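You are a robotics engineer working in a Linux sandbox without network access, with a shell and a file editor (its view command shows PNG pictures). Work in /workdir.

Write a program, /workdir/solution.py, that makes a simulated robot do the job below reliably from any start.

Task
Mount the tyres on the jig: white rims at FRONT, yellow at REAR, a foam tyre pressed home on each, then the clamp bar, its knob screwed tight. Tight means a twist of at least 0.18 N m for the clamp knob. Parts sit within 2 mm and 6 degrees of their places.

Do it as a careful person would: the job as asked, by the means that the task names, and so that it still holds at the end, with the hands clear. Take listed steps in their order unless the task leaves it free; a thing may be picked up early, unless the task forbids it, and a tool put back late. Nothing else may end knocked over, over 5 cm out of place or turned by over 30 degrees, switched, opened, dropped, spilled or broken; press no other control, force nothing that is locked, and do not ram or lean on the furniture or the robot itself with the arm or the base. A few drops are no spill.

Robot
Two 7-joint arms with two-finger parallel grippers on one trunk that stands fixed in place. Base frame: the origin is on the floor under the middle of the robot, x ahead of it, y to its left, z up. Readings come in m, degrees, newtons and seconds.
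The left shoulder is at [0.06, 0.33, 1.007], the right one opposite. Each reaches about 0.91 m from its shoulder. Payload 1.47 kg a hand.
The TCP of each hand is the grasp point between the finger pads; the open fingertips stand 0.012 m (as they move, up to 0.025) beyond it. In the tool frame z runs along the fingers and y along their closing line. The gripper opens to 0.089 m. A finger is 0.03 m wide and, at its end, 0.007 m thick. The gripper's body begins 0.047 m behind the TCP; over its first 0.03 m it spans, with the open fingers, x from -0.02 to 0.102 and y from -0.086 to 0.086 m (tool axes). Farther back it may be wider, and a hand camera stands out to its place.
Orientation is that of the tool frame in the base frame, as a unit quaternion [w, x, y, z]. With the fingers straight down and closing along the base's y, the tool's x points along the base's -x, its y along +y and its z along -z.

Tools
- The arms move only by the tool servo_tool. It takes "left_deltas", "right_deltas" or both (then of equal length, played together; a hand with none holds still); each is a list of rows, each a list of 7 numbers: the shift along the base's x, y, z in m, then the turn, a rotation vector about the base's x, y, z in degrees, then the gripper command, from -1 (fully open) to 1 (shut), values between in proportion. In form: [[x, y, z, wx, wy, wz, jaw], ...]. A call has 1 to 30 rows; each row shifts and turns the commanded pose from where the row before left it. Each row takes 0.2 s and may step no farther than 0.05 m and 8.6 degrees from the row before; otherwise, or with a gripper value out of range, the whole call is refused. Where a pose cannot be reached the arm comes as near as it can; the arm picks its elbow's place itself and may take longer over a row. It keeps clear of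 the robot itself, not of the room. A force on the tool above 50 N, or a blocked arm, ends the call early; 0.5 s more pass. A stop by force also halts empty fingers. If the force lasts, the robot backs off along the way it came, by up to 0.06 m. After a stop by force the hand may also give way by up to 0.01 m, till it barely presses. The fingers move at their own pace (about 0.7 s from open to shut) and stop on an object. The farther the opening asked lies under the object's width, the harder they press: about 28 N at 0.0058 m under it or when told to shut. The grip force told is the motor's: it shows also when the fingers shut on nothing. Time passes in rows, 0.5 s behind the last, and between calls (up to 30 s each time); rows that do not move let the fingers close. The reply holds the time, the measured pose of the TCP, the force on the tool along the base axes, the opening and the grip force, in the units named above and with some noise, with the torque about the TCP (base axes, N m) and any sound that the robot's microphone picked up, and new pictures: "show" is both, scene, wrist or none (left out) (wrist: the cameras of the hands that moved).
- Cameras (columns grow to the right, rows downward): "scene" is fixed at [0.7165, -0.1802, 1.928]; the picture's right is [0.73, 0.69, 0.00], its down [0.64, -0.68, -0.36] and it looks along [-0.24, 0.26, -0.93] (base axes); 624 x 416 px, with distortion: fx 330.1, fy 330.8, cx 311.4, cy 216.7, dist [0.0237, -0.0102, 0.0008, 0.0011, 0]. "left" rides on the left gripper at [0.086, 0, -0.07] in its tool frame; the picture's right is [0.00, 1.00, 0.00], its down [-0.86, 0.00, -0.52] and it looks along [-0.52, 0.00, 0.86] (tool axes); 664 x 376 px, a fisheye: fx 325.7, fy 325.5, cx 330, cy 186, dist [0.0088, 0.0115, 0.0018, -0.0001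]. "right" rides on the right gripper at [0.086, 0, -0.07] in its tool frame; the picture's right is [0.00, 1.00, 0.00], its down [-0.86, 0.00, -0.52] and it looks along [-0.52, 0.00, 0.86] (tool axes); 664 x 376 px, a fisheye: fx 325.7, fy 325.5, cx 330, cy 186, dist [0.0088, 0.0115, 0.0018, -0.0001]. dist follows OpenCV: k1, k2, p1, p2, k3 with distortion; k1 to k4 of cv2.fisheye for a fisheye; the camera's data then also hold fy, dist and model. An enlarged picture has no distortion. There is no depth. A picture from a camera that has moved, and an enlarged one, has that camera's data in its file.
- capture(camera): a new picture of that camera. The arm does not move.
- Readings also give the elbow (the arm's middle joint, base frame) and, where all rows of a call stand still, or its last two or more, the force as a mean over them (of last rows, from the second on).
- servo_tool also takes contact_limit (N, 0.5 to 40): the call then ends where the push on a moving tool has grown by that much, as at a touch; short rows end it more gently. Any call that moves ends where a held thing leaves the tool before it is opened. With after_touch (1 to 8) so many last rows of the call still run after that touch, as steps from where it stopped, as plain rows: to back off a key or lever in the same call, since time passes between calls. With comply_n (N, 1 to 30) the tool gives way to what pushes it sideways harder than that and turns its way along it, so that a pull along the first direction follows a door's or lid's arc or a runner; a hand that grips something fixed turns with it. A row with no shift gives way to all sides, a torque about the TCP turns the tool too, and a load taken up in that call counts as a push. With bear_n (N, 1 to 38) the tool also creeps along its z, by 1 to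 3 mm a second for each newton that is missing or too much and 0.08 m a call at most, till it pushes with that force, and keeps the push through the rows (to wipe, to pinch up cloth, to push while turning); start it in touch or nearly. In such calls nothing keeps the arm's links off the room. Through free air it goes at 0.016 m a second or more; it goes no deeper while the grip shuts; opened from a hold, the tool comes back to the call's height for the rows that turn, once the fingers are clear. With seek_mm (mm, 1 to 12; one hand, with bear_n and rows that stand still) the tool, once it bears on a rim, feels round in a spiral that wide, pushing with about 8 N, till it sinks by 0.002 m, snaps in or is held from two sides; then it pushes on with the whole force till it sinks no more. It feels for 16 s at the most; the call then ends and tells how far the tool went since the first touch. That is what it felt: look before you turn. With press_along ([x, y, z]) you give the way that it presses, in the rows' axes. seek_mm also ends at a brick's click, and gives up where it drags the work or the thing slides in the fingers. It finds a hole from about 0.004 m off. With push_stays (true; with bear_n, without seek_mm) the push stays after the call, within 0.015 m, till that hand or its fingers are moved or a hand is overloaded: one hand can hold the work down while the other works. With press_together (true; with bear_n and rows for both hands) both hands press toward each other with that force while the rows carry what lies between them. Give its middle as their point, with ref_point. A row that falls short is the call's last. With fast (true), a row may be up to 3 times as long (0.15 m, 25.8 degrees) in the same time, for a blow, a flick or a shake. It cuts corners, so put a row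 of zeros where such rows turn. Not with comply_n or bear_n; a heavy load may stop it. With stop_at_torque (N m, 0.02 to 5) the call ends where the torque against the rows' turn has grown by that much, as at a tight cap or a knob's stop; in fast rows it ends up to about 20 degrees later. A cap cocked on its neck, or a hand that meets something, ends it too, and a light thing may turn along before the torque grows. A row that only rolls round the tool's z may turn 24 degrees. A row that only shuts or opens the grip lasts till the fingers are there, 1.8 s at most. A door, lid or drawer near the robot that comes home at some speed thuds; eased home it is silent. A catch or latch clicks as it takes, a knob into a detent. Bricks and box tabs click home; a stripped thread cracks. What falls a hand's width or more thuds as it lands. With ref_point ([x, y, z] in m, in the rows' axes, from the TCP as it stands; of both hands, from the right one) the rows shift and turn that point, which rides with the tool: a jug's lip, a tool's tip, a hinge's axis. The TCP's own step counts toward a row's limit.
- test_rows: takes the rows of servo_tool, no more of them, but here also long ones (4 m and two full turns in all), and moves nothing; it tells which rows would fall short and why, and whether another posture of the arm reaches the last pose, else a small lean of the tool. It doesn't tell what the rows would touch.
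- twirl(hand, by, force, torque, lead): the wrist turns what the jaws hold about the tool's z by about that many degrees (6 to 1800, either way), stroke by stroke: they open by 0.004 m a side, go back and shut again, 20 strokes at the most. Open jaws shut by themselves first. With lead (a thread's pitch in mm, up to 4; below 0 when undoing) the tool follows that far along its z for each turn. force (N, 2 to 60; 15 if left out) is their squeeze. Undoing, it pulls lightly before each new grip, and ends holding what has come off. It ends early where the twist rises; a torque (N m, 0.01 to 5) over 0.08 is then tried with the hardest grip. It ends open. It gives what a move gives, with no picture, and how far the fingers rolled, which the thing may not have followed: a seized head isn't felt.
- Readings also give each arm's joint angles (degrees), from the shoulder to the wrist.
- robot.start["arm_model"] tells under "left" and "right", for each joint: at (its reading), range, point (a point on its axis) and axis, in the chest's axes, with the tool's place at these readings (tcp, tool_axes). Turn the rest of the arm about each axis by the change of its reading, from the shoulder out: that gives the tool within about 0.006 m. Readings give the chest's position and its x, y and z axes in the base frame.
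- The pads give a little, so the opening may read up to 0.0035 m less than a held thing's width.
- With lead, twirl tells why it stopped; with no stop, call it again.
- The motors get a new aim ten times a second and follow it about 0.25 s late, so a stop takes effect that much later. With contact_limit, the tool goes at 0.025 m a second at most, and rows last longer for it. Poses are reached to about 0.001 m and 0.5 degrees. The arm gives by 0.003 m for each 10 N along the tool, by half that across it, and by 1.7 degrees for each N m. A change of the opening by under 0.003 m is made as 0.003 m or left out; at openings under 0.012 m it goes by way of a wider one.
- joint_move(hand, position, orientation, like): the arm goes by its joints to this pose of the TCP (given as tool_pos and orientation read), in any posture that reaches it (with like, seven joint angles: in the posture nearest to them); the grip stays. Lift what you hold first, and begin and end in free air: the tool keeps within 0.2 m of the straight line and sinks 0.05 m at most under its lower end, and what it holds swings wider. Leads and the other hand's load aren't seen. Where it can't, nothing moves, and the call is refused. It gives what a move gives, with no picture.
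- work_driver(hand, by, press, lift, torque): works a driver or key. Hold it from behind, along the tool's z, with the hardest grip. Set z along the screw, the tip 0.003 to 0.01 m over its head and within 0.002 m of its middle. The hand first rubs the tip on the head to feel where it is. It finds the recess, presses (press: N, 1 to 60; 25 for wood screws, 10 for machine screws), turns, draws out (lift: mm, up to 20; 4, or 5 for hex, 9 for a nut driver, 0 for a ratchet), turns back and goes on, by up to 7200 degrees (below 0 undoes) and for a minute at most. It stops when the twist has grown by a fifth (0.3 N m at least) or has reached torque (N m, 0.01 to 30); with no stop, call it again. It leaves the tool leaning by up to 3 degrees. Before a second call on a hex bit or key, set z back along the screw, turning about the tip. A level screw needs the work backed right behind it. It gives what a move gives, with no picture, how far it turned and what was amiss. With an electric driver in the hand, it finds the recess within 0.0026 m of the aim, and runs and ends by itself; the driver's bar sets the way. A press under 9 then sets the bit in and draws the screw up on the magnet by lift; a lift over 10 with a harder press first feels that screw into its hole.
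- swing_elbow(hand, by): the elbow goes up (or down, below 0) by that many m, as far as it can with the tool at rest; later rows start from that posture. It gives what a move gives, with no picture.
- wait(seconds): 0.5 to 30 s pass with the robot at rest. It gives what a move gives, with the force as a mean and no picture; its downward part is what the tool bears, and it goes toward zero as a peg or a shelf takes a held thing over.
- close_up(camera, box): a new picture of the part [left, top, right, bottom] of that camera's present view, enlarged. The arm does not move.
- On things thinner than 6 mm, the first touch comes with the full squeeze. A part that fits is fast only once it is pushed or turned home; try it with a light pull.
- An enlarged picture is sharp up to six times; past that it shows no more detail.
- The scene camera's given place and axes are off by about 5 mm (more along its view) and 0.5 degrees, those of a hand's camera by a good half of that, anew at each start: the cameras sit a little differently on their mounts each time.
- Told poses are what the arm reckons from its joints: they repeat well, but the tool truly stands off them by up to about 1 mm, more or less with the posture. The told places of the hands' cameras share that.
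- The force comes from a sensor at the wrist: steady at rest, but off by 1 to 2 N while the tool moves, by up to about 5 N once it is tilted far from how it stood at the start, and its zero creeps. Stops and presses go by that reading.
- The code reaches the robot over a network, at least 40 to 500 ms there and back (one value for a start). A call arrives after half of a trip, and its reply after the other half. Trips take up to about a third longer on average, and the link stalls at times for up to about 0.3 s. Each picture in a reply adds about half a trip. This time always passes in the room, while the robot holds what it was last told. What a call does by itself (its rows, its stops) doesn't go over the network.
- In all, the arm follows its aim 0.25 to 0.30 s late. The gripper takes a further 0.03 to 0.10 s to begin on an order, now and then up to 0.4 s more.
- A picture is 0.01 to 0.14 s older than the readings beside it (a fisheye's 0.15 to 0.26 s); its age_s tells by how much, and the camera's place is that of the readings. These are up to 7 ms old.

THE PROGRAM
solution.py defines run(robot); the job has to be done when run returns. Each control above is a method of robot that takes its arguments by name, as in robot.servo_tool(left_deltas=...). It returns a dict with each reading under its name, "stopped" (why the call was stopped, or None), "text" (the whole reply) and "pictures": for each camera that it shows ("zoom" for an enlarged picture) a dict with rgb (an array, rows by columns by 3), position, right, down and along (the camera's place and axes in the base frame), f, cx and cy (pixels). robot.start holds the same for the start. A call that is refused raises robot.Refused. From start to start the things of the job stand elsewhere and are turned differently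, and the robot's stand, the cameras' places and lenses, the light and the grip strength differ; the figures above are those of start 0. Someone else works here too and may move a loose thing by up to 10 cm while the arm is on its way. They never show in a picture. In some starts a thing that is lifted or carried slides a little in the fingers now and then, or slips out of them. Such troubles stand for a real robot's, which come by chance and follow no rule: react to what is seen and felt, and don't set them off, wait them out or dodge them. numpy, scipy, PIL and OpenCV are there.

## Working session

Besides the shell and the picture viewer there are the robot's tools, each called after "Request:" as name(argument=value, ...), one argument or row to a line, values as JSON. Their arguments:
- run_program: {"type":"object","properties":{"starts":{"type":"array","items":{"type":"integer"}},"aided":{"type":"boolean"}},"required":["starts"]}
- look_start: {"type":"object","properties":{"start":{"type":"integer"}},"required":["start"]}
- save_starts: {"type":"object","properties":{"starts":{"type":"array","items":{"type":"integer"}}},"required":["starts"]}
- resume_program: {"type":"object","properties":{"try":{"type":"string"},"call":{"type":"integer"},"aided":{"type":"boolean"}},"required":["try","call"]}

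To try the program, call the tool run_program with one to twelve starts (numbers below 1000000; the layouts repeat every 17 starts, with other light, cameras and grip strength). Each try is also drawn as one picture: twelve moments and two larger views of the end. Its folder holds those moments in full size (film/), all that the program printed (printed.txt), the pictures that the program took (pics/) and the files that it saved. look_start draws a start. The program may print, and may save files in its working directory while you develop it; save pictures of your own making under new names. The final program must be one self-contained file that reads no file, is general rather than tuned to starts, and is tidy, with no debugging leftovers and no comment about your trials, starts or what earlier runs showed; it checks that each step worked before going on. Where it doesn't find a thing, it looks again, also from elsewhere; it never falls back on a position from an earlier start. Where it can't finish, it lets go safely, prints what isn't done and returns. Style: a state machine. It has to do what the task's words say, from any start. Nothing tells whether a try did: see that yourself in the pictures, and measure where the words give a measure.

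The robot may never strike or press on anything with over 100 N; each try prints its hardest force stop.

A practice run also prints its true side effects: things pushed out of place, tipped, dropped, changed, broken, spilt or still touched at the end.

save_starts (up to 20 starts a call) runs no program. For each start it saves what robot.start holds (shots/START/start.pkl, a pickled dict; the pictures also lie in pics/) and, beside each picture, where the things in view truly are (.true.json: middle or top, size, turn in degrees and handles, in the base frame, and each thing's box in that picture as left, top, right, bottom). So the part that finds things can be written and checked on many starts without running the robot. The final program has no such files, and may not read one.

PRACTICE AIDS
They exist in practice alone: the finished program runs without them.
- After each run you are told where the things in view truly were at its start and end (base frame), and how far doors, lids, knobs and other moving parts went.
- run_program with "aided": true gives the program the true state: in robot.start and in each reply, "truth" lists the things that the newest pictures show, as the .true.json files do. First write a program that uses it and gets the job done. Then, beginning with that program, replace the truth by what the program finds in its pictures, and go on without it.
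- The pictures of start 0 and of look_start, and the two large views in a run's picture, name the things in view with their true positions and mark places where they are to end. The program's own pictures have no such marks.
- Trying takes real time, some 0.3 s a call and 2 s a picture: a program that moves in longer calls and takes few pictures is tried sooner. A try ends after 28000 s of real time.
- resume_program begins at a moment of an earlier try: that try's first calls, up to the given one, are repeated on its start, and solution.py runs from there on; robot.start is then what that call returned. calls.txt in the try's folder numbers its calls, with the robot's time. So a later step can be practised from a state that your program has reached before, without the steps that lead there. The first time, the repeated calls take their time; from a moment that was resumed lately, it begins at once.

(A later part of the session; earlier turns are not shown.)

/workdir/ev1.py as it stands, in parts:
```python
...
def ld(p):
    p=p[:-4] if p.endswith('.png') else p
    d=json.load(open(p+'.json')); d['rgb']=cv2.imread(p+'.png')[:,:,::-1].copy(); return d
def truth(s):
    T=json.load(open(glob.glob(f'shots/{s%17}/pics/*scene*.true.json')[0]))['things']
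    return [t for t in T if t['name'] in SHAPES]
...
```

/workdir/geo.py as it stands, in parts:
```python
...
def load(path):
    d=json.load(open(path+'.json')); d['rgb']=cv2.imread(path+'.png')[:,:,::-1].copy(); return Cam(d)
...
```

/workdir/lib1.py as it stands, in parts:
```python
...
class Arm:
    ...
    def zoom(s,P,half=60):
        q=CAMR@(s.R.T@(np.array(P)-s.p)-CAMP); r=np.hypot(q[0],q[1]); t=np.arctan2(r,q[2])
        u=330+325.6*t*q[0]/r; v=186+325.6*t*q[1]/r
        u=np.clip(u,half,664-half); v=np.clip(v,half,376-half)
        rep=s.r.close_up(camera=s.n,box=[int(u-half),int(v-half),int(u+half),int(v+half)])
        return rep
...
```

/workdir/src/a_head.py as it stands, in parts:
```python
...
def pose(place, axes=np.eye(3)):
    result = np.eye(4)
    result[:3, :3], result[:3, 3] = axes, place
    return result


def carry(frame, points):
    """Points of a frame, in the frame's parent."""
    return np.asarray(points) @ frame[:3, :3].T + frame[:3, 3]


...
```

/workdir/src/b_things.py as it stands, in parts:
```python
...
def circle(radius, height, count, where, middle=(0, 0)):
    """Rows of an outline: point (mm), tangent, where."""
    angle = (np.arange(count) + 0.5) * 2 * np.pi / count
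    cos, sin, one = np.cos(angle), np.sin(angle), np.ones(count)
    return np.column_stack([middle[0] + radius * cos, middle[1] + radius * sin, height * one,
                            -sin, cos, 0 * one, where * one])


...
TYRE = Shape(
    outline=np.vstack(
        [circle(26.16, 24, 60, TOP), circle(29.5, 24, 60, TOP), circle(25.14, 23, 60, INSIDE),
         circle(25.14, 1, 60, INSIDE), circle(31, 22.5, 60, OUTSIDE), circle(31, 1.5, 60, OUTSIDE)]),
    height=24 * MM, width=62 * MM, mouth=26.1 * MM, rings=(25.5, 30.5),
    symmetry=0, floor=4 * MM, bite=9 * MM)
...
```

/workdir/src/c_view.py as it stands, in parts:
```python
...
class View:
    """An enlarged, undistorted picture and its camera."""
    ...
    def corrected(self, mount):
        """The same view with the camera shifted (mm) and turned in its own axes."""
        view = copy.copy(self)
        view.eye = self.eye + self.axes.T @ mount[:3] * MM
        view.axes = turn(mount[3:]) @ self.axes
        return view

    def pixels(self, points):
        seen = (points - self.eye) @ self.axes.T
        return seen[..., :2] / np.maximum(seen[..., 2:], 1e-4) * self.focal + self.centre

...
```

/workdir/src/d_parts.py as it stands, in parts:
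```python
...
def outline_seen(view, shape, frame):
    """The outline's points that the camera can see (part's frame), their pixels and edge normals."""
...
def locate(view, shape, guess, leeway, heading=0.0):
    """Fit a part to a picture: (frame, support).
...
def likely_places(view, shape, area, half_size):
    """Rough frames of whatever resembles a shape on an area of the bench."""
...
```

```bash
cd /workdir && cat src/c_view.py src/d_parts.py
```

```text
# ---------------------------------------------------------------- pictures

class View:
    """An enlarged, undistorted picture and its camera."""

    def __init__(self, picture):
        self.rgb = np.ascontiguousarray(picture['rgb'])
        self.eye = np.array(picture['position'], float)
        self.axes = Rotation.from_matrix([picture[k] for k in ('right', 'down', 'along')]).as_matrix()
        self.focal = np.array([picture['f'], picture.get('fy', picture['f'])])
        self.centre = np.array([picture['cx'], picture['cy']]) - 0.5

    def corrected(self, mount):
        """The same view with the camera shifted (mm) and turned in its own axes."""
        view = copy.copy(self)
        view.eye = self.eye + self.axes.T @ mount[:3] * MM
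        view.axes = turn(mount[3:]) @ self.axes
        return view

    def pixels(self, points):
        seen = (points - self.eye) @ self.axes.T
        return seen[..., :2] / np.maximum(seen[..., 2:], 1e-4) * self.focal + self.centre

    def shows(self, pixels, margin=3):
        return ((pixels > margin) & (pixels < np.array(self.rgb.shape[1::-1]) - margin)).all(-1)

    def on_level(self, pixels, height):
        slope = (pixels - self.centre) / self.focal
        rays = np.concatenate([slope, np.ones_like(slope[..., :1])], -1) @ self.axes
        return self.eye + rays * (height - self.eye[2]) / rays[..., 2:]

    def pixel_size(self, point):
        return max((point - self.eye) @ self.axes[2], 0.02) / self.focal[0]

    def plan(self, frame, half_size, cell):
        """The picture laid onto the plane of a frame, and the frame's points for its cells."""
        x, y = np.meshgrid(*[np.arange(-half, half, cell) for half in half_size])
        points = np.dstack([x, y, np.zeros_like(x)])
        blur = max(0.4 * cell / self.pixel_size(frame[:3, 3]), 0.3)
        smooth = cv2.GaussianBlur(self.rgb.astype(np.float32), (0, 0), blur)
        return sample(smooth, self.pixels(carry(frame, points))), points

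    def tone(self):
        return tone_of(self.rgb)

    def edges(self):
        return edge_field(self.tone)


def sample(image, pixels):
    pixels = pixels.astype(np.float32)
    return cv2.remap(image, pixels[..., 0], pixels[..., 1], cv2.INTER_LINEAR)


def tone_of(rgb):
    return cv2.GaussianBlur(np.sqrt(rgb.astype(np.float32) + 4), (0, 0), 0.8)


def edge_field(tone):
    """Each pixel's edge normal as a doubled angle; clear edges have length 1, faint or not."""
    across, down = cv2.Sobel(tone, -1, 1, 0), cv2.Sobel(tone, -1, 0, 1)
    energy = (across ** 2 + down ** 2).sum(2)
    grain = np.median(energy[energy > 1e-6]) if (energy > 1e-6).any() else 1.0
    field = np.dstack([(across ** 2 - down ** 2).sum(2), (2 * across * down).sum(2)])
    return (field / (energy + 4 * grain)[..., None]).astype(np.float32)


def best_slab(field, points, size, flank):
    """Where a map is high on an oblong and low all round it: (contrast, place, heading)."""
    cell = points[0, 1, 0] - points[0, 0, 0]
    length, width, flank = (int(round(x / cell)) | 1 for x in (*size, flank))
    rows, columns = field.shape
    side = int(np.hypot(rows, columns))
    best = (-np.inf, None, 0)
    for heading in np.arange(-90, 90, 1.5):
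        warp = cv2.getRotationMatrix2D((columns / 2, rows / 2), heading, 1)
        warp[:, 2] += (side - columns) / 2, (side - rows) / 2
        level = cv2.warpAffine(field, warp, (side, side))
        thirds = cv2.blur(level, (length // 3 | 1, width))
        inside = np.minimum.reduce([np.roll(thirds, k * (length // 3), 1) for k in (-1, 0, 1)])
        sides, ends = cv2.blur(level, (length, flank)), cv2.blur(level, (flank, width))
        sides = np.maximum(*[np.roll(sides, k * ((width + flank) // 2), 0) for k in (-1, 1)])
        ends = sum(np.roll(ends, k * ((length + flank) // 2), 1) for k in (-1, 1))
        _, contrast, _, at = cv2.minMaxLoc(inside - sides - 0.1 * ends)
        if contrast > best[0]:
            cells = cv2.invertAffineTransform(warp) @ [*at, 1]
            best = (contrast, points[0, 0] + np.r_[cells * cell, 0], heading)
    return best


# ---------------------------------------------------------------- finding the jig

def spot_jig(view):
    """The rough frame of the blue plate, or None."""
    level = pose(view.on_level(np.array(view.rgb.shape[1::-1]) / 2, BENCH_HEIGHT + PLATE_HEIGHT))
    rgb, points = view.plan(level, (0.55, 0.55), 3 * MM)
    blue = rgb[..., 2] - rgb[..., 0] / 2
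    contrast, place, heading = best_slab(np.clip(blue / 70 - 1, 0, 1), points, PLATE_SIZE, 15 * MM)
    if contrast < 0.25:
        return None
    return pose(carry(level, place), spin(wrap(heading - 90, 180))) @ pose([-PLATE_MIDDLE, 0, 0])


def read_letters(view, jig, slack):
    """The letters seen within slack of their expected places: (indices, pixels)."""
    cell = 0.15 * MM
    rgb, points = view.plan(jig @ pose(LETTER_ROW), (slack + 9 * MM, slack + 116 * MM), cell)
    red = rgb[..., 0]
    ground = cv2.morphologyEx(red, cv2.MORPH_OPEN, np.ones((21, 21)))
    paint = cv2.dilate(red - ground, np.ones((21, 21)))
    mask = (red - ground > paint / 2) & (paint > 20)
    _, _, stats, centroids = cv2.connectedComponentsWithStats(mask.astype(np.uint8))
    blobs = points[0, 0] + LETTER_ROW + np.column_stack([centroids * cell, np.zeros(len(stats))])
    ratio = (stats[:, 4] * (cell / MM) ** 2)[:, None] / LETTERS[:, 2]
    blob, letter = np.nonzero((np.abs(np.log(ratio + 1e-9)) < 0.25)
                              & (stats[:, 2:4].max(1) * cell < 13 * MM)[:, None]
                              & (np.linalg.norm(blobs[:, None] - LETTER_POINTS, axis=2) < slack))
    # Any two matches fix a shift, turn and scale; keep the one that most others agree with.
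    seen, known = blobs[blob] @ [1, 1j, 0], LETTER_POINTS[letter] @ [1, 1j, 0]
    first, second = np.nonzero(letter[:, None] < letter)
    factor = (seen[second] - seen[first]) / (known[second] - known[first])
    agree = np.abs(seen[first, None] + factor[:, None] * (known - known[first, None]) - seen) < 0.6 * MM
    agree &= (np.abs(factor - 1) < 0.01 + 3 * slack)[:, None]
    chosen = agree[agree.sum(1).argmax()] if agree.any() else []
    READ.append((letter[chosen], stats[blob[chosen], 4] * (cell / MM) ** 2))
    return letter[chosen], view.pixels(carry(jig, blobs[blob[chosen]]))

READ = []

def fit_jig(readings, jig, leeway, mount_leeway=1e-3):
    """The jig's frame and the camera's mounting error that explain the letters read.

    readings: (view, indices, pixels); leeway: how far (mm) the jig may lie from its guess.
    """
    def frame(x):
        return pose(jig[:3, 3] + x[:3] * MM, spin(x[3]) @ jig[:3, :3])

    def misses(x):
        places = carry(frame(x), LETTER_POINTS)
        return np.concatenate([(view.corrected(x[4:]).on_level(pixels, places[0, 2])
                                - places[letters])[:, :2].ravel() / MM
                               for view, letters, pixels in readings])

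    spread = np.r_[leeway * np.array([1, 1, 0.7, 0.2]), mount_leeway * np.array([1, 1, 1, 0.1, 0.1, 0.1])]
    x = least_squares(lambda x: np.r_[misses(x * spread) / 0.2, x], np.zeros(10), loss='soft_l1').x * spread
    return frame(x), x[4:], np.median(np.abs(misses(x)))


# ---------------------------------------------------------------- finding the parts

def outline_seen(view, shape, frame):
    """The outline's points that the camera can see (part's frame), their pixels and edge normals."""
    points, tangents, where = shape.outline[:, :3] * MM, shape.outline[:, 3:6], shape.outline[:, 6]
    sight = carry(np.linalg.inv(frame), view.eye) - points
    crossing = points + sight * ((shape.height - points[:, 2]) / sight[:, 2])[:, None]
    pixels = view.pixels(carry(frame, points))
    visible = view.shows(pixels) & np.select(
        [where == OUTSIDE, where == INSIDE],
        [(points * sight)[:, :2].sum(1) > 0, np.linalg.norm(crossing[:, :2], axis=1) < shape.mouth - 0.4 * MM],
        True)
    along = view.pixels(carry(frame, points + tangents * 0.1 * MM)) - pixels
    normals = along[:, ::-1] * [1, -1] / (np.linalg.norm(along, axis=1, keepdims=True) + 1e-9)
    return points[visible], pixels[visible], normals[visible]


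def support(view, field, shape, frame, shifts=np.zeros((1, 3))):
    """For each shift of the part, how well the picture's edges bear its outline out (1 at best)."""
    points, _, normals = outline_seen(view, shape, frame)
    if len(points) < 0.2 * len(shape.outline):
        return np.zeros(len(shifts))
    doubled = np.column_stack([normals[:, 0] ** 2 - normals[:, 1] ** 2, 2 * normals.prod(1)])
    found = sample(field, view.pixels(carry(frame, points) + shifts[:, None]))
    return (found * doubled).sum(2).mean(1)


def nearest_edges(view, pixels, normals, window):
    """For each outline pixel the likeliest edge along its normal, and whether there is one."""
    offsets = np.arange(-window - 1, window + 1.01, 0.5)
    profile = sample(view.tone, pixels[:, None] + normals[:, None] * offsets[:, None])
    slope = np.linalg.norm(profile[:, 2:] - profile[:, :-2], axis=2)
    before, at, after = slope[:, :-2], slope[:, 1:-1], slope[:, 2:]
    merit = np.sqrt(at) * np.exp(-0.5 * (offsets[2:-2] / (0.6 * window)) ** 2)
    merit *= (at > before) & (at >= after) & (at > 0.1)
    exact = offsets[2:-2] + 0.25 * (before - after) / np.minimum(before - 2 * at + after, -1e-6)
    best = exact[np.arange(len(pixels)), merit.argmax(1)]
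    return pixels + normals * best[:, None], merit.max(1) > 0


def locate(view, shape, guess, leeway, heading=0.0):
    """Fit a part to a picture: (frame, support).

    leeway: how far it may be off its guess along (mm) and about the level axes that face heading.
    """
    axes, middle = spin(heading), carry(guess, [0, 0, shape.height / 2])
    leeway = np.array(leeway, float)

    def frame(x):
        return pose(axes @ x[:3] * MM) @ turned_about(guess, axes @ x[3:], middle)

    pixel = view.pixel_size(middle) / MM
    step = max(0.8, 1.5 * pixel)
    swing = np.degrees(step * MM / max(shape.width / 2, shape.length / 4))
    turns = leeway[3:] * [1, 1, shape.symmetry > 0]
    shifts, turns = grid(leeway[:3], step), grid(turns, 2 * swing)
    field = cv2.GaussianBlur(view.edges, (0, 0), 0.5 * step / pixel)
    scores = np.array([support(view, field, shape, frame(np.r_[0, 0, 0, t]), shifts @ axes.T * MM) for t in turns])
    fits = []
    for _ in range(3):
        t, s = np.unravel_index(scores.argmax(), scores.shape)
        x = np.r_[shifts[s], turns[t]]
        scores[:, np.linalg.norm(shifts - shifts[s], axis=1) < 1.9 * step] = -1
        for window in (4, 3, 2, 2):
            points, pixels, normals = outline_seen(view, shape, frame(x))
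            if len(points) < 10:
                break
            edges, found = nearest_edges(view, pixels, normals, window)

            def misses(x):
                off = ((view.pixels(carry(frame(x), points)) - edges) * normals).sum(1)[found] * 5 / window
                return np.r_[np.sign(off) * np.sqrt(np.log1p(off ** 2)), x / leeway]

            x = least_squares(misses, x, max_nfev=8).x
        fits.append((frame(x), support(view, view.edges, shape, frame(x))[0]))
    return max(fits, key=lambda fit: fit[1])


def grid(spans, step):
    """All points, step apart, of a box round zero."""
    sides = [np.arange(-(span // step), span // step + 1) * step for span in spans]
    return np.stack(np.meshgrid(*sides), -1).reshape(-1, len(spans))


def name_by_colour(view, shape, frame):
    """The name that suits a fitted part's colour, or None."""
    radius = {RIM: 9, TYRE: 28, KNOB: 9, BAR: 7}[shape]
    face, around = (np.median(sample(view.rgb, view.pixels(carry(frame, ring[None, :, :3] * MM)))[0], axis=0)
                    for ring in (circle(radius, shape.height / MM - 7 * (shape is RIM), 40, TOP),
                                 circle(60, 0, 60, TOP)))
    red, green, blue = face
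    pale = face.min() > 0.7 * face.max()
    if shape is RIM and blue < 0.75 * min(red, green):
        return 'yellow rim'
    if shape in (RIM, BAR) and pale and green > 1.15 * around[1]:
        return 'white rim' if shape is RIM else 'clamp bar'
    if shape is TYRE and pale and green < 1.6 * around[1]:
        return 'foam tyre'
    if shape is KNOB and max(green, blue) < 0.8 * red:
        return 'clamp knob'
    return None


def likely_places(view, shape, area, half_size):
    """Rough frames of whatever resembles a shape on an area of the bench."""
    level = raised(area, shape.height)
    if shape is BAR:
        rgb, points = view.plan(level, half_size, 2 * MM)
        grey = rgb.min(2)
        ground = np.median(grey[grey > 0]) if grey.any() else 1.0
        contrast, place, heading = best_slab(np.clip(2 * grey / ground - 2.3, 0, 1), points,
                                             (BAR.length + BAR.width, BAR.width), 6 * MM)
        return [area @ pose(place, spin(heading))] if contrast > 0.15 else []
    rgb, points = view.plan(level, half_size, 1 * MM)
    field = edge_field(tone_of(rgb))
    spots = grid([34, 34], 1).reshape(69, 69, 2) @ [1, 1j]
    kernel = sum(np.exp(-0.5 * (np.abs(spots) - radius) ** 2) for radius in shape.rings)
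    kernel = kernel * np.exp(2j * np.angle(spots)) / kernel.sum()
    match = cv2.filter2D(field[..., 0], -1, kernel.real) + cv2.filter2D(field[..., 1], -1, kernel.imag)
    peaks = (match == cv2.dilate(match, np.ones((25, 25)))) & (match > 0.25)
    return [area @ pose(place) for place in points[peaks][np.argsort(-match[peaks])[:10]]]


def find_parts(view, shapes, area, half_size):
    """The parts that stand on an area of the bench, each with its support."""
    found = []
    for shape in shapes:
        for guess in likely_places(view, shape, area, half_size):
            if name_by_colour(view, shape, guess):
                leeway = (8, 8, 1, 0.3, 0.3, 2) if shape is BAR else (2.5, 2.5, 1, 0.3, 0.3, 30)
                frame, score = locate(view, shape, guess, leeway)
                name = name_by_colour(view, shape, frame)
                if name and score > FOUND:
                    found.append((Part(name, frame), score))
    return found

FOUND=0.1
```

```bash
cd /workdir && cat src/e_arm.py src/x_collect.py ev1.py; ls runs
```

```text
# ---------------------------------------------------------------- the arms

FULL_OPENING = 88.9 * MM
FINGER_HALF_WIDTH = 15 * MM
WRIST_LENGTH = 0.247        # from the wrist's centre to the TCP
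ARM_REACH = 0.712           # from the shoulder to the wrist's centre, with some to spare
ROLL_RANGE = 150            # of the last joint, with some to spare


def finger_length(opening):
    """How far the fingertips stand beyond the TCP; they swing on links."""
    return np.sqrt(0.055 ** 2 - (opening / 2 - 0.009) ** 2) - 0.030


class Arm:
    def __init__(self, robot, name):
        self.robot, self.name = robot, name
        self.side = 1 if name == 'left' else -1
        self.shoulder = np.array([0.06, 0.33 * self.side, 1.007])
        self.asked = FULL_OPENING
        self.note(robot.start)
        self.lens = robot.start['pictures'][name]
        told = View(self.lens)
        self.camera = np.linalg.inv(self.tool) @ pose(told.eye, told.axes.T)
        self.mount = np.zeros(6)    # the camera's mounting error
        self.jig = None             # the jig's frame by this arm's reckoning
        self.parked = False

    def note(self, reply):
        w, x, y, z = reply[self.name + '_orientation']
        self.tool = pose(reply[self.name + '_tool_pos'], Rotation.from_quat([x, y, z, w]).as_matrix())
        self.force = np.array(reply[self.name + '_force'])
        self.torque = np.array(reply[self.name + '_wrist_torque'])
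        self.opening = reply[self.name + '_opening']
        self.stopped = reply.get('stopped')
        self.text = reply.get('text', '')

    def bearing(self, place):
        return np.degrees(np.arctan2(*(place - self.shoulder)[1::-1]))

    def stretch(self, tool):
        """How far a tool pose lies beyond the arm's reach; below 0 within it."""
        return np.linalg.norm(carry(tool, [0, 0, -WRIST_LENGTH]) - self.shoulder) - ARM_REACH

    def reaches(self, tool):
        return self.stretch(tool) < 0 and abs(heading_of(tool) - self.bearing(tool[:3, 3])) < ROLL_RANGE

    def within_reach(self, tool):
        """The pose, drawn level toward the shoulder as far as needed."""
        inward = -spin(self.bearing(tool[:3, 3]))[:, 0]
        while self.stretch(tool) > 0:
            tool = pose(inward * 2 * MM) @ tool
        return tool

    def send(self, steps, **limits):
        """Play rows of shift and turn; False if something stopped them."""
        self.parked = False
        jaw = float(np.clip(1 - 2 * self.asked / FULL_OPENING, -1, 1))
        rows = [[*map(float, step), jaw] for step in [*steps, np.zeros(6)]]
        for first in range(0, len(rows), 30):
            self.note(self.robot.servo_tool(**{self.name + '_deltas': rows[first:first + 30]}, **limits))
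            if self.stopped:
                return False
        return True

    def follow(self, goals, stride=0.04, pivot=None, **limits):
        """Go through poses; between two, the tool's point pivot moves along a straight line."""
        pivot = np.zeros(3) if pivot is None else pivot
        steps, here = [], self.tool
        for goal in goals:
            start, swing = here, heading_of(goal) - heading_of(here)
            rest = turn_vector(start[:3, :3].T @ spin(-swing) @ goal[:3, :3])
            origin, way = carry(start, pivot), carry(goal, pivot) - carry(start, pivot)
            count = int(max(np.linalg.norm(way) / stride, np.hypot(swing, np.linalg.norm(rest)) / 8)) + 1
            for share in np.arange(1, count + 1) / count:
                axes = spin(swing * share) @ start[:3, :3] @ turn(rest * share)
                there = pose(origin + way * share - axes @ pivot, axes)
                steps.append(np.r_[there[:3, 3] - here[:3, 3], turn_vector(axes @ here[:3, :3].T)])
                here = there
        return self.send(steps, **limits)

    def go(self, *goals, within=2 * MM, **options):
        """Go through poses in free air and make sure that the last is reached."""
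        for _ in range(4):
            if not self.follow(goals, **options):
                raise Trouble(f'the {self.name} arm was stopped: {self.stopped}')
            goals = goals[-1:]
            miss = max(np.linalg.norm(goals[0][:3, 3] - self.tool[:3, 3]),
                       0.1 * np.radians(np.linalg.norm(turn_vector(goals[0][:3, :3] @ self.tool[:3, :3].T))))
            if miss < within:
                return
        if miss > 4 * MM:
            raise Trouble(f'the {self.name} arm falls short of its goal')

    def grip(self, opening):
        self.asked = opening
        self.send([np.zeros(6)] * 2)

    def look(self, point, radius):
        """An enlarged picture of a ball round a point."""
        seen = carry(np.linalg.inv(self.tool @ self.camera), point)
        aside = np.hypot(*seen[:2]) + 1e-9
        middle = [self.lens['cx'], self.lens['cy']] + self.lens['f'] * np.arctan2(aside, seen[2]) * seen[:2] / aside
        size = np.array(self.lens['rgb'].shape[1::-1])
        half = int(np.clip(self.lens['f'] * np.arctan2(radius, np.linalg.norm(seen)), 60, size[1] // 2))
        middle = np.clip(middle, half, size - half).astype(int)
        reply = self.robot.close_up(camera=self.name, box=[*(middle - half).tolist(), *(middle + half).tolist()])
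        return View(reply['pictures']['zoom']).corrected(self.mount)

    def viewpoint(self, point, distance, heading, lean):
        """The tool pose from which the camera looks at a point."""
        axes = attitude(heading, lean)
        return self.within_reach(pose(point - axes @ carry(self.camera, [0, 0, distance]), axes))

    def rest_pose(self):
        return pose([0.32, 0.47 * self.side, 1.1], attitude(-30 * self.side, 0))

    def unfold(self):
        """Take the rest pose with the elbow up and the last joint near its middle."""
        rest = self.rest_pose()
        bearing = self.bearing(rest[:3, 3])
        x, y, z, w = Rotation.from_matrix(rest[:3, :3]).as_quat().tolist()
        like = [-bearing * self.side, 0, 0, 110, 0, 80, (heading_of(rest) - bearing) * self.side]
        try:
            self.note(self.robot.joint_move(hand=self.name, position=rest[:3, 3].tolist(),
                                            orientation=[w, x, y, z], like=[float(q) for q in like]))
        except self.robot.Refused:
            self.go(rest, within=0.01)
        self.parked = True

    def park(self):
        if not self.parked:
            self.go(self.within_reach(raised(self.tool, max(0, 1.0 - self.tool[2, 3]))), self.rest_pose(), within=0.02)
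            self.parked = True


def run(robot):
    np.set_printoptions(precision=2,suppress=True,linewidth=170)
    arms=[Arm(robot,'left'),Arm(robot,'right')]
    for a in arms: a.unfold(); print(a.text.split('\n')[-3:], a.tool[:3,3])
    h,w=robot.start['pictures']['scene']['rgb'].shape[:2]
    v=View(robot.close_up(camera='scene',box=[0,0,w,h])['pictures']['zoom']); print(v.rgb.shape)
    jig=spot_jig(v); print('jig',jig[:3,3]*1e3,heading_of(jig))
    for a in arms:
        s=a.side; R=[]; slack=25*MM; j=jig
        for y,hd,ln in ((0,-60*s,31),(0.04*s,-90*s,0),(0.05*s,0,0),(0.04*s,90*s,0),(0.03*s,60*s,31),(-0.05*s,-70*s,15)):
            P=carry(j,LETTER_ROW+[0,y,0])
            a.go(a.viewpoint(P,0.22,hd,ln))
            v=a.look(P,0.13); l,px=read_letters(v,j,slack); print(len(l),end=' ')
            if len(l)>=4:
                R.append((v,l,px)); j,m,e=fit_jig(R,j,20,3); slack=10*MM
        print(a.name,'jig',j[:3,3]*1e3,round(heading_of(j),2),'mount',m,'res',round(e,3))
        a.jig=j; a.mount=m
        for y in ((0,0.28) if s>0 else (-0.28,)):
            P=carry(j,[-0.115,y,-0.012])
            a.go(a.viewpoint(P,0.42,0,31)); a.look(P,1)
        import pickle; pickle.dump((j,m),open(a.name+'.pkl','wb'))
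        a.park()
    A=[[] for _ in LETTERS]
    for l,ar in READ:
        for i,x in zip(l,ar): A[i].append(x)
    print([round(float(np.median(x)),1) if x else 0 for x in A])
import sys,glob,json,pickle,time; sys.path.insert(0,'/workdir')
from solution import *
np.set_printoptions(precision=1,suppress=True,linewidth=170)
def ld(p):
    p=p[:-4] if p.endswith('.png') else p
    d=json.load(open(p+'.json')); d['rgb']=cv2.imread(p+'.png')[:,:,::-1].copy(); return d
def truth(s):
    T=json.load(open(glob.glob(f'shots/{s%17}/pics/*scene*.true.json')[0]))['things']
    return [t for t in T if t['name'] in SHAPES]
if __name__=='__main__':
  for d in sys.argv[1:]:
    s=int(d.split('start')[1].strip('/')); Z=sorted(glob.glob(d+'/pics/*zoom.png')); T=truth(s)
    if len(Z)<16: print(d,spot_jig(View(ld(Z[0])))); continue
    seen=set()
    for i,arm,y in ((7,'left',0),(8,'left',0.28),(15,'right',-0.28)):
        j,m=pickle.load(open(f'{d}/{arm}.pkl','rb')); v=View(ld(Z[i])).corrected(m); t0=time.time()
        F=find_parts(v,[RIM,TYRE,KNOB]+([BAR] if y==0 else []),j@pose([-0.02,y,-0.012]),(0.2,0.3))
        out=[]
        for p,sc in F:
            c=carry(p.frame,[0,0,p.shape.height/2]); k=min(range(10),key=lambda k:np.linalg.norm(c-T[k]['centre'])); t=T[k]
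            e=(c-t['centre'])*1e3
            if t['name']!=p.name or np.linalg.norm(e)>6: out.append(f'FALSE {p.name} {sc:.2f} {(c-j[:3,3])*1e3}')
            else:
                seen.add(k); out.append(f"{p.name[:1]+p.name.split()[1][0]} {sc:.2f} {e}"+(f" {wrap(heading_of(p.frame)-t['yaw'],p.shape.symmetry):.0f}" if p.shape.symmetry else ''))
        print(s,arm[0],f'{time.time()-t0:.1f}s',' | '.join(out))
    if len(seen)<10: print('   MISSED',[T[k] for k in range(10) if k not in seen])
002_start0
003_start3
004_start3
005_start3
006_start3
007_start3
008_start3
009_start3
010_start3
011_start3
012_start3
013_start3
014_start0
014_start1
014_start10
014_start2
014_start3
014_start5
```

```bash
cd /workdir && cat src/a_head.py src/b_things.py src/c_view.py src/d_parts.py src/e_arm.py src/x_collect.py > solution.py && python3 ev1.py runs/014_start*; cat shots/0/pics/*scene*.true.json | head -c 3000
```

```text
0 l 1.0s yr 0.96 [2.5 0.  1.2] -2 | wr 0.90 [ 2.6 -0.1  3.7] 0 | FALSE white rim 0.16 [161.  273.1   0.8] | FALSE white rim 0.30 [-134.3  290.5    1.3] | ft 0.88 [2.5 0.6 1.6] | ft 0.89 [ 2.4 -0.5  1.4] | FALSE foam tyre 0.32 [151.7 -26.3   0.1] | FALSE foam tyre 0.30 [-78.5  -1.2   0.4] | ck 0.99 [ 2.6 -0.1  3.3] | cb 0.96 [ 2.1 -0.1  1.8] -1
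0 l 1.2s yr 0.96 [2.2 1.1 1.5] -1 | yr 0.96 [2.2 1.  1.6] -0 | wr 0.94 [ 2.   1.  -0.8] 1 | wr 0.93 [2.6 1.6 1.9] -1 | FALSE white rim 0.30 [ 82.  553.6   1.2] | FALSE white rim 0.18 [160.5 291.9   1.3] | FALSE foam tyre 0.75 [-84.4 156.5   0.1] | FALSE foam tyre 0.84 [-136.5  316.4    0.1] | FALSE foam tyre 0.70 [ 42.  213.7  -0.1] | FALSE foam tyre 0.40 [ 80.4 552.3   0.1] | FALSE foam tyre 0.35 [-63.  534.6   0. ] | FALSE foam tyre 0.37 [  4.9 522.3   0.1] | FALSE foam tyre 0.26 [-78.   15.1   0.1] | FALSE foam tyre 0.16 [-215.4   32.8    0.1] | FALSE clamp knob 0.52 [-92.3   5.3  -2.1]
0 r 0.9s ft 0.89 [-0.4  2.3 -0.2] | ft 0.84 [-0.7  1.9 -0.7] | ft 0.89 [ 0.1  2.6 -0.3] | ft 0.87 [-0.3  2.8 -0.8] | FALSE foam tyre 0.36 [-82.4  -6.6  -0. ] | FALSE foam tyre 0.31 [-104.2   -9.4    0.6] | FALSE foam tyre 0.34 [148.3 -41.3   0.3] | FALSE foam tyre 0.33 [ 118.6 -510.1    0.1] | FALSE foam tyre 0.22 [-220.4 -402.5    0.4] | ck 0.93 [-0.7  0.3  1.3] | FALSE clamp knob 0.23 [ 178.5 -194.8   -2. ]
runs/014_start1 [[1.  0.  0.  0.6]
 [0.  1.  0.  0.1]
 [0.  0.  1.  0.8]
 [0.  0.  0.  1. ]]
10 l 1.2s yr 0.95 [0.3 1.2 2.1] -0 | wr 0.92 [0.5 1.8 0.5] -1 | FALSE white rim 0.34 [-130.5  285.6    1.2] | FALSE yellow rim 0.30 [ 20.4 284.8   0.2] | ft 0.88 [-0.5  2.1  1.5] | ft 0.89 [-1.4  1.1  1.6] | FALSE foam tyre 0.55 [   3.5 -228.4    0.6] | FALSE foam tyre 0.60 [-133.9  296.3    0.1] | FALSE foam tyre 0.33 [-74.8  45.4   0.4] | FALSE foam tyre 0.32 [-73.2  66.4   0. ] | FALSE foam tyre 0.30 [151.  -26.6   0.1] | ck 0.98 [0.1 0.6 2.9] | cb 0.96 [-0.7  1.2  1.1] -1
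10 l 1.2s yr 0.96 [0.6 1.1 2. ] -1 | wr 0.94 [1.4 1.4 0.9] -0 | yr 0.95 [0.6 1.5 1.8] -0 | wr 0.91 [0.5 1.2 1.8] -0 | FALSE white rim 0.30 [ 84.7 553.4   0.8] | FALSE white rim 0.19 [161.3 292.    1.4] | FALSE white rim 0.31 [-26.1 152.4   1.5] | FALSE foam tyre 0.79 [-69.5 206.6   1.2] | FALSE foam tyre 0.87 [-134.6  309.6    0.1] | FALSE foam tyre 0.64 [ 16.2 223.    1.4] | FALSE foam tyre 0.42 [ 82.7 551.6   0. ] | FALSE foam tyre 0.39 [  5.1 525.2   0.1] | FALSE foam tyre 0.33 [-58.8 536.9   0.2] | FALSE foam tyre 0.34 [-72.1  66.8   0.2] | FALSE foam tyre 0.25 [-93.6  65.9   0.5] | ck 0.96 [0.7 0.9 1.8]
10 r 0.8s ft 0.86 [-0.3  1.1 -0.9] | ft 0.84 [-1.   1.4 -1.6] | ft 0.85 [ 0.1  1.2 -0.4] | ft 0.84 [-0.5  1.1 -1.8] | FALSE foam tyre 0.29 [ 118.9 -512.7    0.4] | FALSE foam tyre 0.35 [149.5 -40.4   0.3] | FALSE foam tyre 0.23 [-219. -403.    0.] | FALSE foam tyre 0.21 [ 141.4 -545.2    0. ] | FALSE foam tyre 0.15 [-219.3 -351.5    0.4]
runs/014_start2 [[1.  0.  0.  0.6]
 [0.  1.  0.  0.1]
 [0.  0.  1.  0.8]
 [0.  0.  0.  1. ]]
3 l 1.1s yr 0.95 [-0.6 -0.3  2.6] -0 | wr 0.95 [-0.9  0.2  0.9] -0 | wr 0.92 [-0.6 -0.7  2.7] 1 | FALSE white rim 0.18 [162.7 268.8   1.1] | ft 0.86 [-1.6  0.1  1.8] | ft 0.83 [-2.  -0.6  2.2] | FALSE foam tyre 0.79 [-104.1  117.4   -0.2] | FALSE foam tyre 0.35 [149.9 -27.6   0.1] | FALSE foam tyre 0.16 [-221.1  192.     0.1] | ck 0.97 [-0.7 -0.3  3.3] | cb 0.97 [-1.7 -0.1  1.2] -0
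3 l 1.1s yr 0.95 [-1.1 -0.1  2.5] 0 | yr 0.96 [-1.5  0.1  0.7] -0 | wr 0.95 [-1.3 -0.4  1.6] -0 | wr 0.94 [-1.7  0.   1.5] 0 | FALSE white rim 0.29 [ 81.1 550.6   2.3] | FALSE white rim 0.18 [162.4 282.3   0.8] | FALSE foam tyre 0.84 [-119.2  225.1    0.1] | FALSE foam tyre 0.72 [ 31.7 220.8   0.1] | FALSE foam tyre 0.64 [-105.1  123.6   -0.1] | FALSE foam tyre 0.37 [ 80.5 546.2   0.3] | FALSE foam tyre 0.34 [-61.1 533.5   0.2] | FALSE foam tyre 0.36 [165.3 287.9   0.1] | FALSE foam tyre 0.20 [-216.5   31.7    0.8] | ck 0.96 [-1.4 -0.4  1.7]
3 r 0.8s ft 0.85 [-0.8 -0.3 -1.1] | ft 0.89 [-0.6 -0.9 -1. ] | ft 0.81 [-0.7 -0.3 -0.9] | ft 0.85 [-0.6 -0.4 -0.5] | FALSE foam tyre 0.38 [149.2 -40.1   0.4] | FALSE foam tyre 0.31 [ 120.3 -507.     0. ] | FALSE foam tyre 0.24 [ 142.3 -544.5   -0.1] | FALSE foam tyre 0.17 [-219.5 -467.8   -0.1] | FALSE foam tyre 0.17 [-220.9 -403.4    0.6] | FALSE clamp knob 0.34 [-106.5   10.3   -2. ]
5 l 1.2s yr 0.92 [-0.5  1.  -0.4] 2 | wr 0.91 [-0.9  1.   3.1] -0 | FALSE yellow rim 0.29 [ 27.9 286.    1.8] | FALSE white rim 0.15 [162.6 269.4   0.8] | FALSE white rim 0.29 [-123.7  289.5    1.4] | ft 0.90 [-1.3  0.7  0.6] | FALSE foam tyre 0.79 [-77.2 104.5  -0. ] | ft 0.87 [-1.3  0.5  0.3] | FALSE foam tyre 0.61 [-123.7 -223.1    0.2] | FALSE foam tyre 0.32 [150.6 -26.9  -0.1] | FALSE foam tyre 0.39 [-79.    0.4   1.1] | ck 0.99 [-1.3  0.6  4.2] | cb 0.96 [-1.   1.5  2.1] -0
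5 l 1.3s yr 0.95 [-2.2 -1.  -0.1] -2 | yr 0.93 [-2.3 -0.4 -1.6] 1 | wr 0.91 [-1.2  0.6  2.6] 1 | wr 0.92 [-2.2 -0.1  0.1] -0 | FALSE white rim 0.29 [ 79.1 549.6   1.2] | FALSE white rim 0.29 [-29.4 151.7   1.3] | FALSE white rim 0.24 [145.9  -7.6   0.1] | FALSE foam tyre 0.84 [-121.5  219.    -0. ] | FALSE foam tyre 0.86 [-127.   312.8    0.1] | FALSE foam tyre 0.66 [-80.7 109.4   0. ] | FALSE foam tyre 0.41 [  2.  520.4   0.8] | FALSE foam tyre 0.36 [ 77.3 546.3   0.4] | FALSE foam tyre 0.34 [-63.2 533.9  -0.1] | FALSE foam tyre 0.29 [-79.7  11.9   0.4] | FALSE foam tyre 0.44 [164.3 288.3   0.1] | FALSE clamp knob 0.49 [-91.9   2.5  -2.3]
5 r 0.9s ft 0.88 [-0.   0.  -0.8] | ft 0.88 [-0.1  0.1  0.1] | FALSE foam tyre 0.76 [ -89.6 -364.7   -0.1] | ft 0.89 [-1.3 -0.2 -1. ] | FALSE foam tyre 0.34 [151.3 -40.2   0.1] | FALSE foam tyre 0.31 [ 119.  -512.3    0.8] | FALSE foam tyre 0.30 [-76.9 -14.8   1.3] | FALSE foam tyre 0.12 [-226.9 -549.6   -0.1] | ck 0.96 [ 0.5 -1.   1.2]
   MISSED [{'name': 'foam tyre', 'centre': [0.447, -0.441, 0.832], 'size': [0.062, 0.062, 0.024], 'yaw': -89.0, 'tilt': 0, 'foot_top_z': [0.82, 0.844], 'box': [224, 336, 251, 364]}]
{"time_s": 0.0, "things": [{"name": "white rim", "centre": [0.728, 0.291, 0.833], "size": [0.054, 0.054, 0.026], "yaw": -61.0, "tilt": 0, "foot_top_z": [0.82, 0.846], "box": [400, 228, 417, 245]}, {"name": "white rim", "centre": [0.549, 0.392, 0.833], "size": [0.054, 0.054, 0.026], "yaw": -36.0, "tilt": 0, "foot_top_z": [0.82, 0.846], "box": [379, 177, 394, 193]}, {"name": "yellow rim", "centre": [0.699, 0.4, 0.833], "size": [0.054, 0.054, 0.026], "yaw": -54.0, "tilt": 0, "foot_top_z": [0.82, 0.846], "box": [412, 202, 429, 218]}, {"name": "yellow rim", "centre": [0.601, 0.232, 0.833], "size": [0.054, 0.054, 0.026], "yaw": -20.0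, "tilt": 0, "foot_top_z": [0.82, 0.846], "box": [361, 216, 377, 233]}, {"name": "clamp bar", "centre": [0.53, 0.062, 0.825], "size": [0.34, 0.022, 0.01], "yaw": -92.0, "tilt": 0, "foot_top_z": [0.82, 0.83], "box": [283, 211, 357, 282]}, {"name": "foam tyre", "centre": [0.6, -0.137, 0.832], "size": [0.062, 0.062, 0.024], "yaw": -97.0, "tilt": 0, "foot_top_z": [0.82, 0.844], "box": [286, 292, 306, 313]}, {"name": "foam tyre", "centre": [0.545, -0.243, 0.832], "size": [0.062, 0.062, 0.024], "yaw": -89.0, "tilt": 0, "foot_top_z": [0.82, 0.844], "box": [250, 305, 270, 326]}, {"name": "foam tyre", "centre": [0.688, -0.162, 0.832], "size": [0.062, 0.062, 0.024], "yaw": -82.0, "tilt": 0, "foot_top_z": [0.82, 0.844], "box": [300, 318, 320, 339]}, {"name": "foam tyre", "centre": [0.683, -0.3, 0.832], "size": [0.062, 0.062, 0.024], "yaw": -84.0, "tilt": 0, "foot_top_z": [0.82, 0.844], "box": [266, 351, 288, 375]}, {"name": "clamp knob", "centre": [0.593, 0.076, 0.83], "size": [0.03, 0.03, 0.02], "yaw": 35.0, "tilt": 0, "foot_top_z": [0.82, 0.84], "box": [333, 249, 342, 259]}]}
```

View /workdir/start0/pics/000_scene.png

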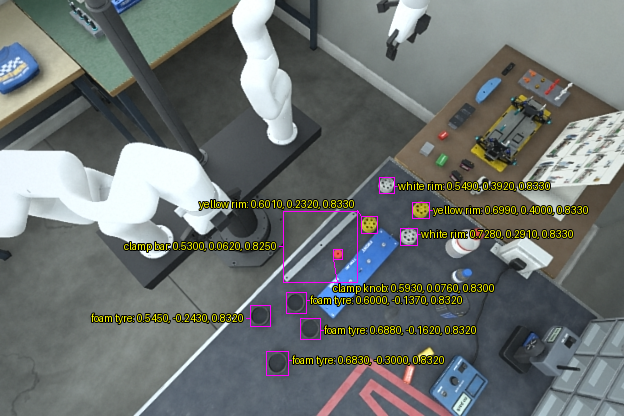

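```bash
cd /workdir && cat > t13.py <<'EOF'
from ev1 import *
def draw(v,shape,frame,img,off,sc,col):
    _,px,_=outline_seen(v,shape,frame)
    for p in px: cv2.circle(img,tuple(((p-off+0.5)*sc).astype(int)),1,col,-1)
out=[]
for d,i,arm,y,tp in (('runs/014_start5',15,'right',-0.28,[0.447,-0.441,0.82]),('runs/014_start5',7,'left',0,None)):
    Z=sorted(glob.glob(d+'/pics/*zoom.png'))
    j,m=pickle.load(open(f'{d}/{arm}.pkl','rb')); v=View(ld(Z[i])).corrected(m)
    print(v.rgb.shape, j[:3,3])
    G=likely_places(v,TYRE,j@pose([-0.02,y,-0.012]),(0.2,0.3))
    if tp is None:
        tp=min([t['centre'] for t in truth(5)],key=lambda c:np.linalg.norm(np.array(c)[:2]-(j[:2,3]+[-.1237,-.2231])))
    print(tp,[g[:3,3]*1e3 for g in G])
    g=min(G,key=lambda g:np.linalg.norm(g[:2,3]-tp[:2]))
    f,s=locate(v,TYRE,g,(2.5,2.5,1,.3,.3,30)); print(g[:3,3]*1e3,f[:3,3]*1e3,s)
    f2,s2=locate(v,TYRE,g,(9,9,1,.3,.3,30)); print(f2[:3,3]*1e3,s2)
    c=v.pixels(carry(g,[0,0,.012])); off=(c-70).astype(int); off=np.maximum(off,0)
    img=cv2.resize(np.clip(v.rgb[off[1]:off[1]+140,off[0]:off[0]+140,::-1]*2.0,0,255).astype(np.uint8),(560,560),interpolation=cv2.INTER_CUBIC)
    draw(v,TYRE,f,img,off,4,(0,0,255)); draw(v,TYRE,f2,img,off,4,(0,255,0))
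    out.append(img)
cv2.imwrite('v/a.png',np.hstack(out))
EOF
python3 t13.py
```

```text
(664, 664, 3) [ 0.5 -0.1  0.8]
[0.447, -0.441, 0.82] [array([ 497.9, -274.6,  819.1]), array([ 412.7, -311.1,  819.1]), array([ 443.9, -435.3,  819.1]), array([ 544.9, -438.9,  819.1]), array([ 684.9, -112.7,  819.1]), array([ 651. , -583.5,  819.1]), array([457. , -86.3, 819.1]), array([ 681.8, -622.7,  819.1]), array([ 511.2, -220.7,  819.1]), array([ 310.8, -622.5,  819.1])]
[ 443.9 -435.3  819.1] [ 444.6 -435.6  819. ] 0.7571664179135099
[ 446.1 -441.2  818.9] 0.8718451617182109
(664, 664, 3) [ 0.5 -0.1  0.8]
[0.413, -0.311, 0.832] [array([413.5, 142.5, 820.8]), array([ 411.7, -309.5,  820.8]), array([455.3,  34.5, 820.8]), array([ 496.7, -273.6,  820.8]), array([ 409.7, -290.5,  820.8]), array([703.6, 203. , 820.8]), array([685.1, -97. , 820.8]), array([454.1, -68.5, 820.8]), array([563.7, 224.3, 820.8]), array([502.4,  69.4, 820.8])]
[ 411.7 -309.5  820.8] [ 411.7 -310.3  820.6] 0.8954757210025679
[ 411.7 -310.4  820.6] 0.9011610015125588
```

View /workdir/v/a.png

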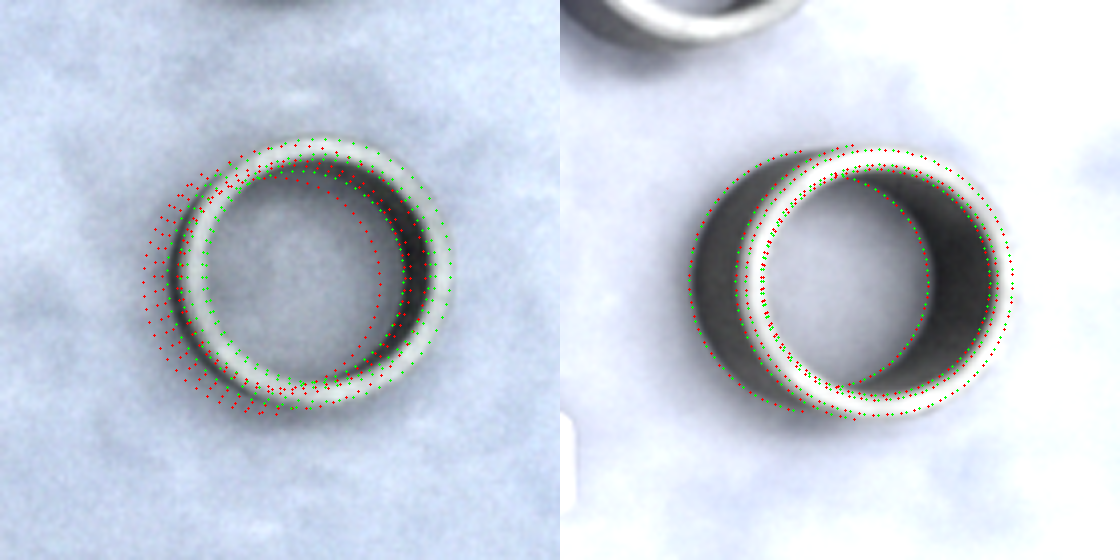

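```bash
cd /workdir && ls runs/008_start3/pics runs/010_start3/pics runs/011_start3/pics runs/004_start3/pics | grep png | head -80; cat lib1.py | head -120
```

```text
000_left.png
000_right.png
000_scene.png
040_left.png
041_zoom.png
055_left.png
056_zoom.png
058_left.png
060_left.png
061_zoom.png
114_left.png
115_zoom.png
120_left.png
121_zoom.png
125_left.png
126_zoom.png
131_left.png
132_zoom.png
136_left.png
137_zoom.png
142_left.png
143_zoom.png
145_left.png
146_zoom.png
150_left.png
151_zoom.png
153_left.png
154_zoom.png
276_zoom.png
278_left.png
279_zoom.png
283_zoom.png
285_left.png
288_left.png
289_zoom.png
290_zoom.png
293_left.png
294_zoom.png
297_left.png
298_zoom.png
301_left.png
302_zoom.png
306_left.png
307_zoom.png
310_left.png
311_zoom.png
312_left.png
315_left.png
316_zoom.png
318_left.png
319_zoom.png
321_left.png
323_zoom.png
325_zoom.png
327_zoom.png
329_left.png
333_left.png
334_zoom.png
337_left.png
338_zoom.png
341_left.png
342_zoom.png
345_left.png
346_zoom.png
349_left.png
350_zoom.png
352_left.png
355_left.png
356_zoom.png
359_left.png
360_zoom.png
363_left.png
364_zoom.png
import numpy as np, cv2, pickle, json, time
from scipy.spatial.transform import Rotation as Rot
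np.set_printoptions(precision=4,suppress=True,linewidth=170)
def quat2R(q):
    return Rot.from_quat([q[1], q[2], q[3], q[0]]).as_matrix()
def R2quat(R):
    x,y,z,w=Rot.from_matrix(R).as_quat(); return [float(w),float(x),float(y),float(z)]
DOWN = np.array([[-1.,0,0],[0,1,0],[0,0,-1]])
def down(yaw=180., lean=0., roll=0.):
    return Rot.from_euler('z', yaw, degrees=True).as_matrix() @ Rot.from_euler('y', lean, degrees=True).as_matrix() @ Rot.from_euler('x', roll, degrees=True).as_matrix() @ DOWN
CAMP=np.array([0.086,0,-0.07]); CAMR=np.array([[0,1,0],[-0.856,0,-0.517],[-0.517,0,0.856]])
def jaw_for(w): return float(np.clip(1-2*w/0.0889,-1,1))
def tip(w): return 0.012+np.sqrt(0.055**2-(0.035465-(0.0889-w)/2)**2)-0.042039
class Arm:
    def __init__(s, robot, name, jaw=-1.):
        s.r=robot; s.n=name; s.jaw=jaw; s.upd(robot.start); s.sg=1 if name=='left' else -1; s.sync()
    def sync(s): s.cp=s.p.copy(); s.cR=s.R.copy()
    def upd(s, rep):
        s.rep=rep
        s.p=np.array(rep[s.n+'_tool_pos'],float); s.R=quat2R(rep[s.n+'_orientation'])
        s.F=np.array(rep[s.n+'_force']); s.op=rep[s.n+'_opening']; s.q=rep[s.n+'_joint angles']; s.T=np.array(rep[s.n+'_wrist_torque'])
    def log(s,tag=''):
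        rep=s.rep
        known=('time_s','left_','right_','chest','left joints allow','right joints allow')
        extra=[l for l in rep['text'].split('\n') if not l.startswith(known)]
        e=Rot.from_matrix(s.R@DOWN.T).as_euler('ZYX',degrees=True)
        print(f"{rep['time_s']:.1f} {s.n[0]} {tag} p{s.p} e{e.round(1)} err{((s.p-s.cp)*1e3).round(1)}{Rot.from_matrix(s.R@s.cR.T).as_rotvec(degrees=True).round(1)} F{s.F} T{s.T} op {s.op} g {rep[s.n+'_finger_force']}", 'STOP '+str(rep['stopped']) if rep['stopped'] else '', extra if extra else '')
    def rows(s, rows, tag='', **k):
        rep=s.r.servo_tool(**{s.n+'_deltas':[[float(x) for x in r] for r in rows]}, **k)
        for r in rows:
            s.cp=s.cp+np.array(r[:3]); s.cR=Rot.from_rotvec(r[3:6],degrees=True).as_matrix()@s.cR
        s.upd(rep); s.log(tag)
        if rep['stopped'] or 'bear_n' in k: s.sync()
        return rep
    def go(s, p=None, R=None, step=0.04, ang=8., jaw=None, hold=1, d=None, **k):
        if jaw is not None: s.jaw=jaw
        if d is None: d=np.zeros(3) if p is None else np.array(p)-s.cp
        d=np.array(d,float)
        w=np.zeros(3) if R is None else Rot.from_matrix(R@s.cR.T).as_rotvec(degrees=True)
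        n=int(max(1,np.ceil(np.linalg.norm(d)/step),np.ceil(np.linalg.norm(w)/ang)))
        rows=[list(d/n)+list(w/n)+[s.jaw]]*n+[[0]*6+[s.jaw]]*hold
        for i in range(0,len(rows),30):
            rep=s.rows(rows[i:i+30], **k)
            if rep['stopped']: break
        return rep
    def grip(s,w):
        s.jaw=jaw_for(w); return s.rows([[0]*6+[s.jaw]]*3,tag=f'grip {w}')
    def wait(s,t=0.5):
        rep=s.r.wait(seconds=t); s.upd(rep); s.log('wait'); return rep
    def jm(s,p,yaw,R=None):
        phi=np.degrees(np.arctan2(p[1]-0.33*s.sg,p[0]-0.06))
        q7=((yaw-phi)%360-180)*s.sg
        rep=s.r.joint_move(hand=s.n,position=[float(x) for x in p],orientation=R2quat(down(yaw) if R is None else R),like=[-phi*s.sg,10,0,95,0,75,q7])
        s.upd(rep); s.cp=np.array(p,float); s.cR=down(yaw) if R is None else R; s.log('jm'); return rep
    def zoom(s,P,half=60):
        q=CAMR@(s.R.T@(np.array(P)-s.p)-CAMP); r=np.hypot(q[0],q[1]); t=np.arctan2(r,q[2])
        u=330+325.6*t*q[0]/r; v=186+325.6*t*q[1]/r
        u=np.clip(u,half,664-half); v=np.clip(v,half,376-half)
        rep=s.r.close_up(camera=s.n,box=[int(u-half),int(v-half),int(u+half),int(v+half)])
        return rep
    def cap(s): return s.r.capture(camera=s.n)
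def things(rep, name):
    return [np.array(t['centre']) for t in rep['truth'] if t['name']==name]
def show_truth(rep, names=('white rim','yellow rim','foam tyre','clamp bar','clamp knob')):
    for t in rep['truth']:
        if t['name'] in names: print('    ',t['name'],t['centre'],'yaw',t['yaw'],'tilt',t['tilt'],t['size'],t['foot_top_z'])
def settle(A,p,R,n=4,tol=0.0002):
    for i in range(n):
        e=np.array(p)-A.p; w=Rot.from_matrix(R@A.R.T).as_rotvec(degrees=True)
        if np.abs(e).max()<tol and np.abs(w).max()<0.15: break
        A.rows([list(e)+list(w)+[A.jaw]]+[[0]*6+[A.jaw]]*2,tag='settle')
```

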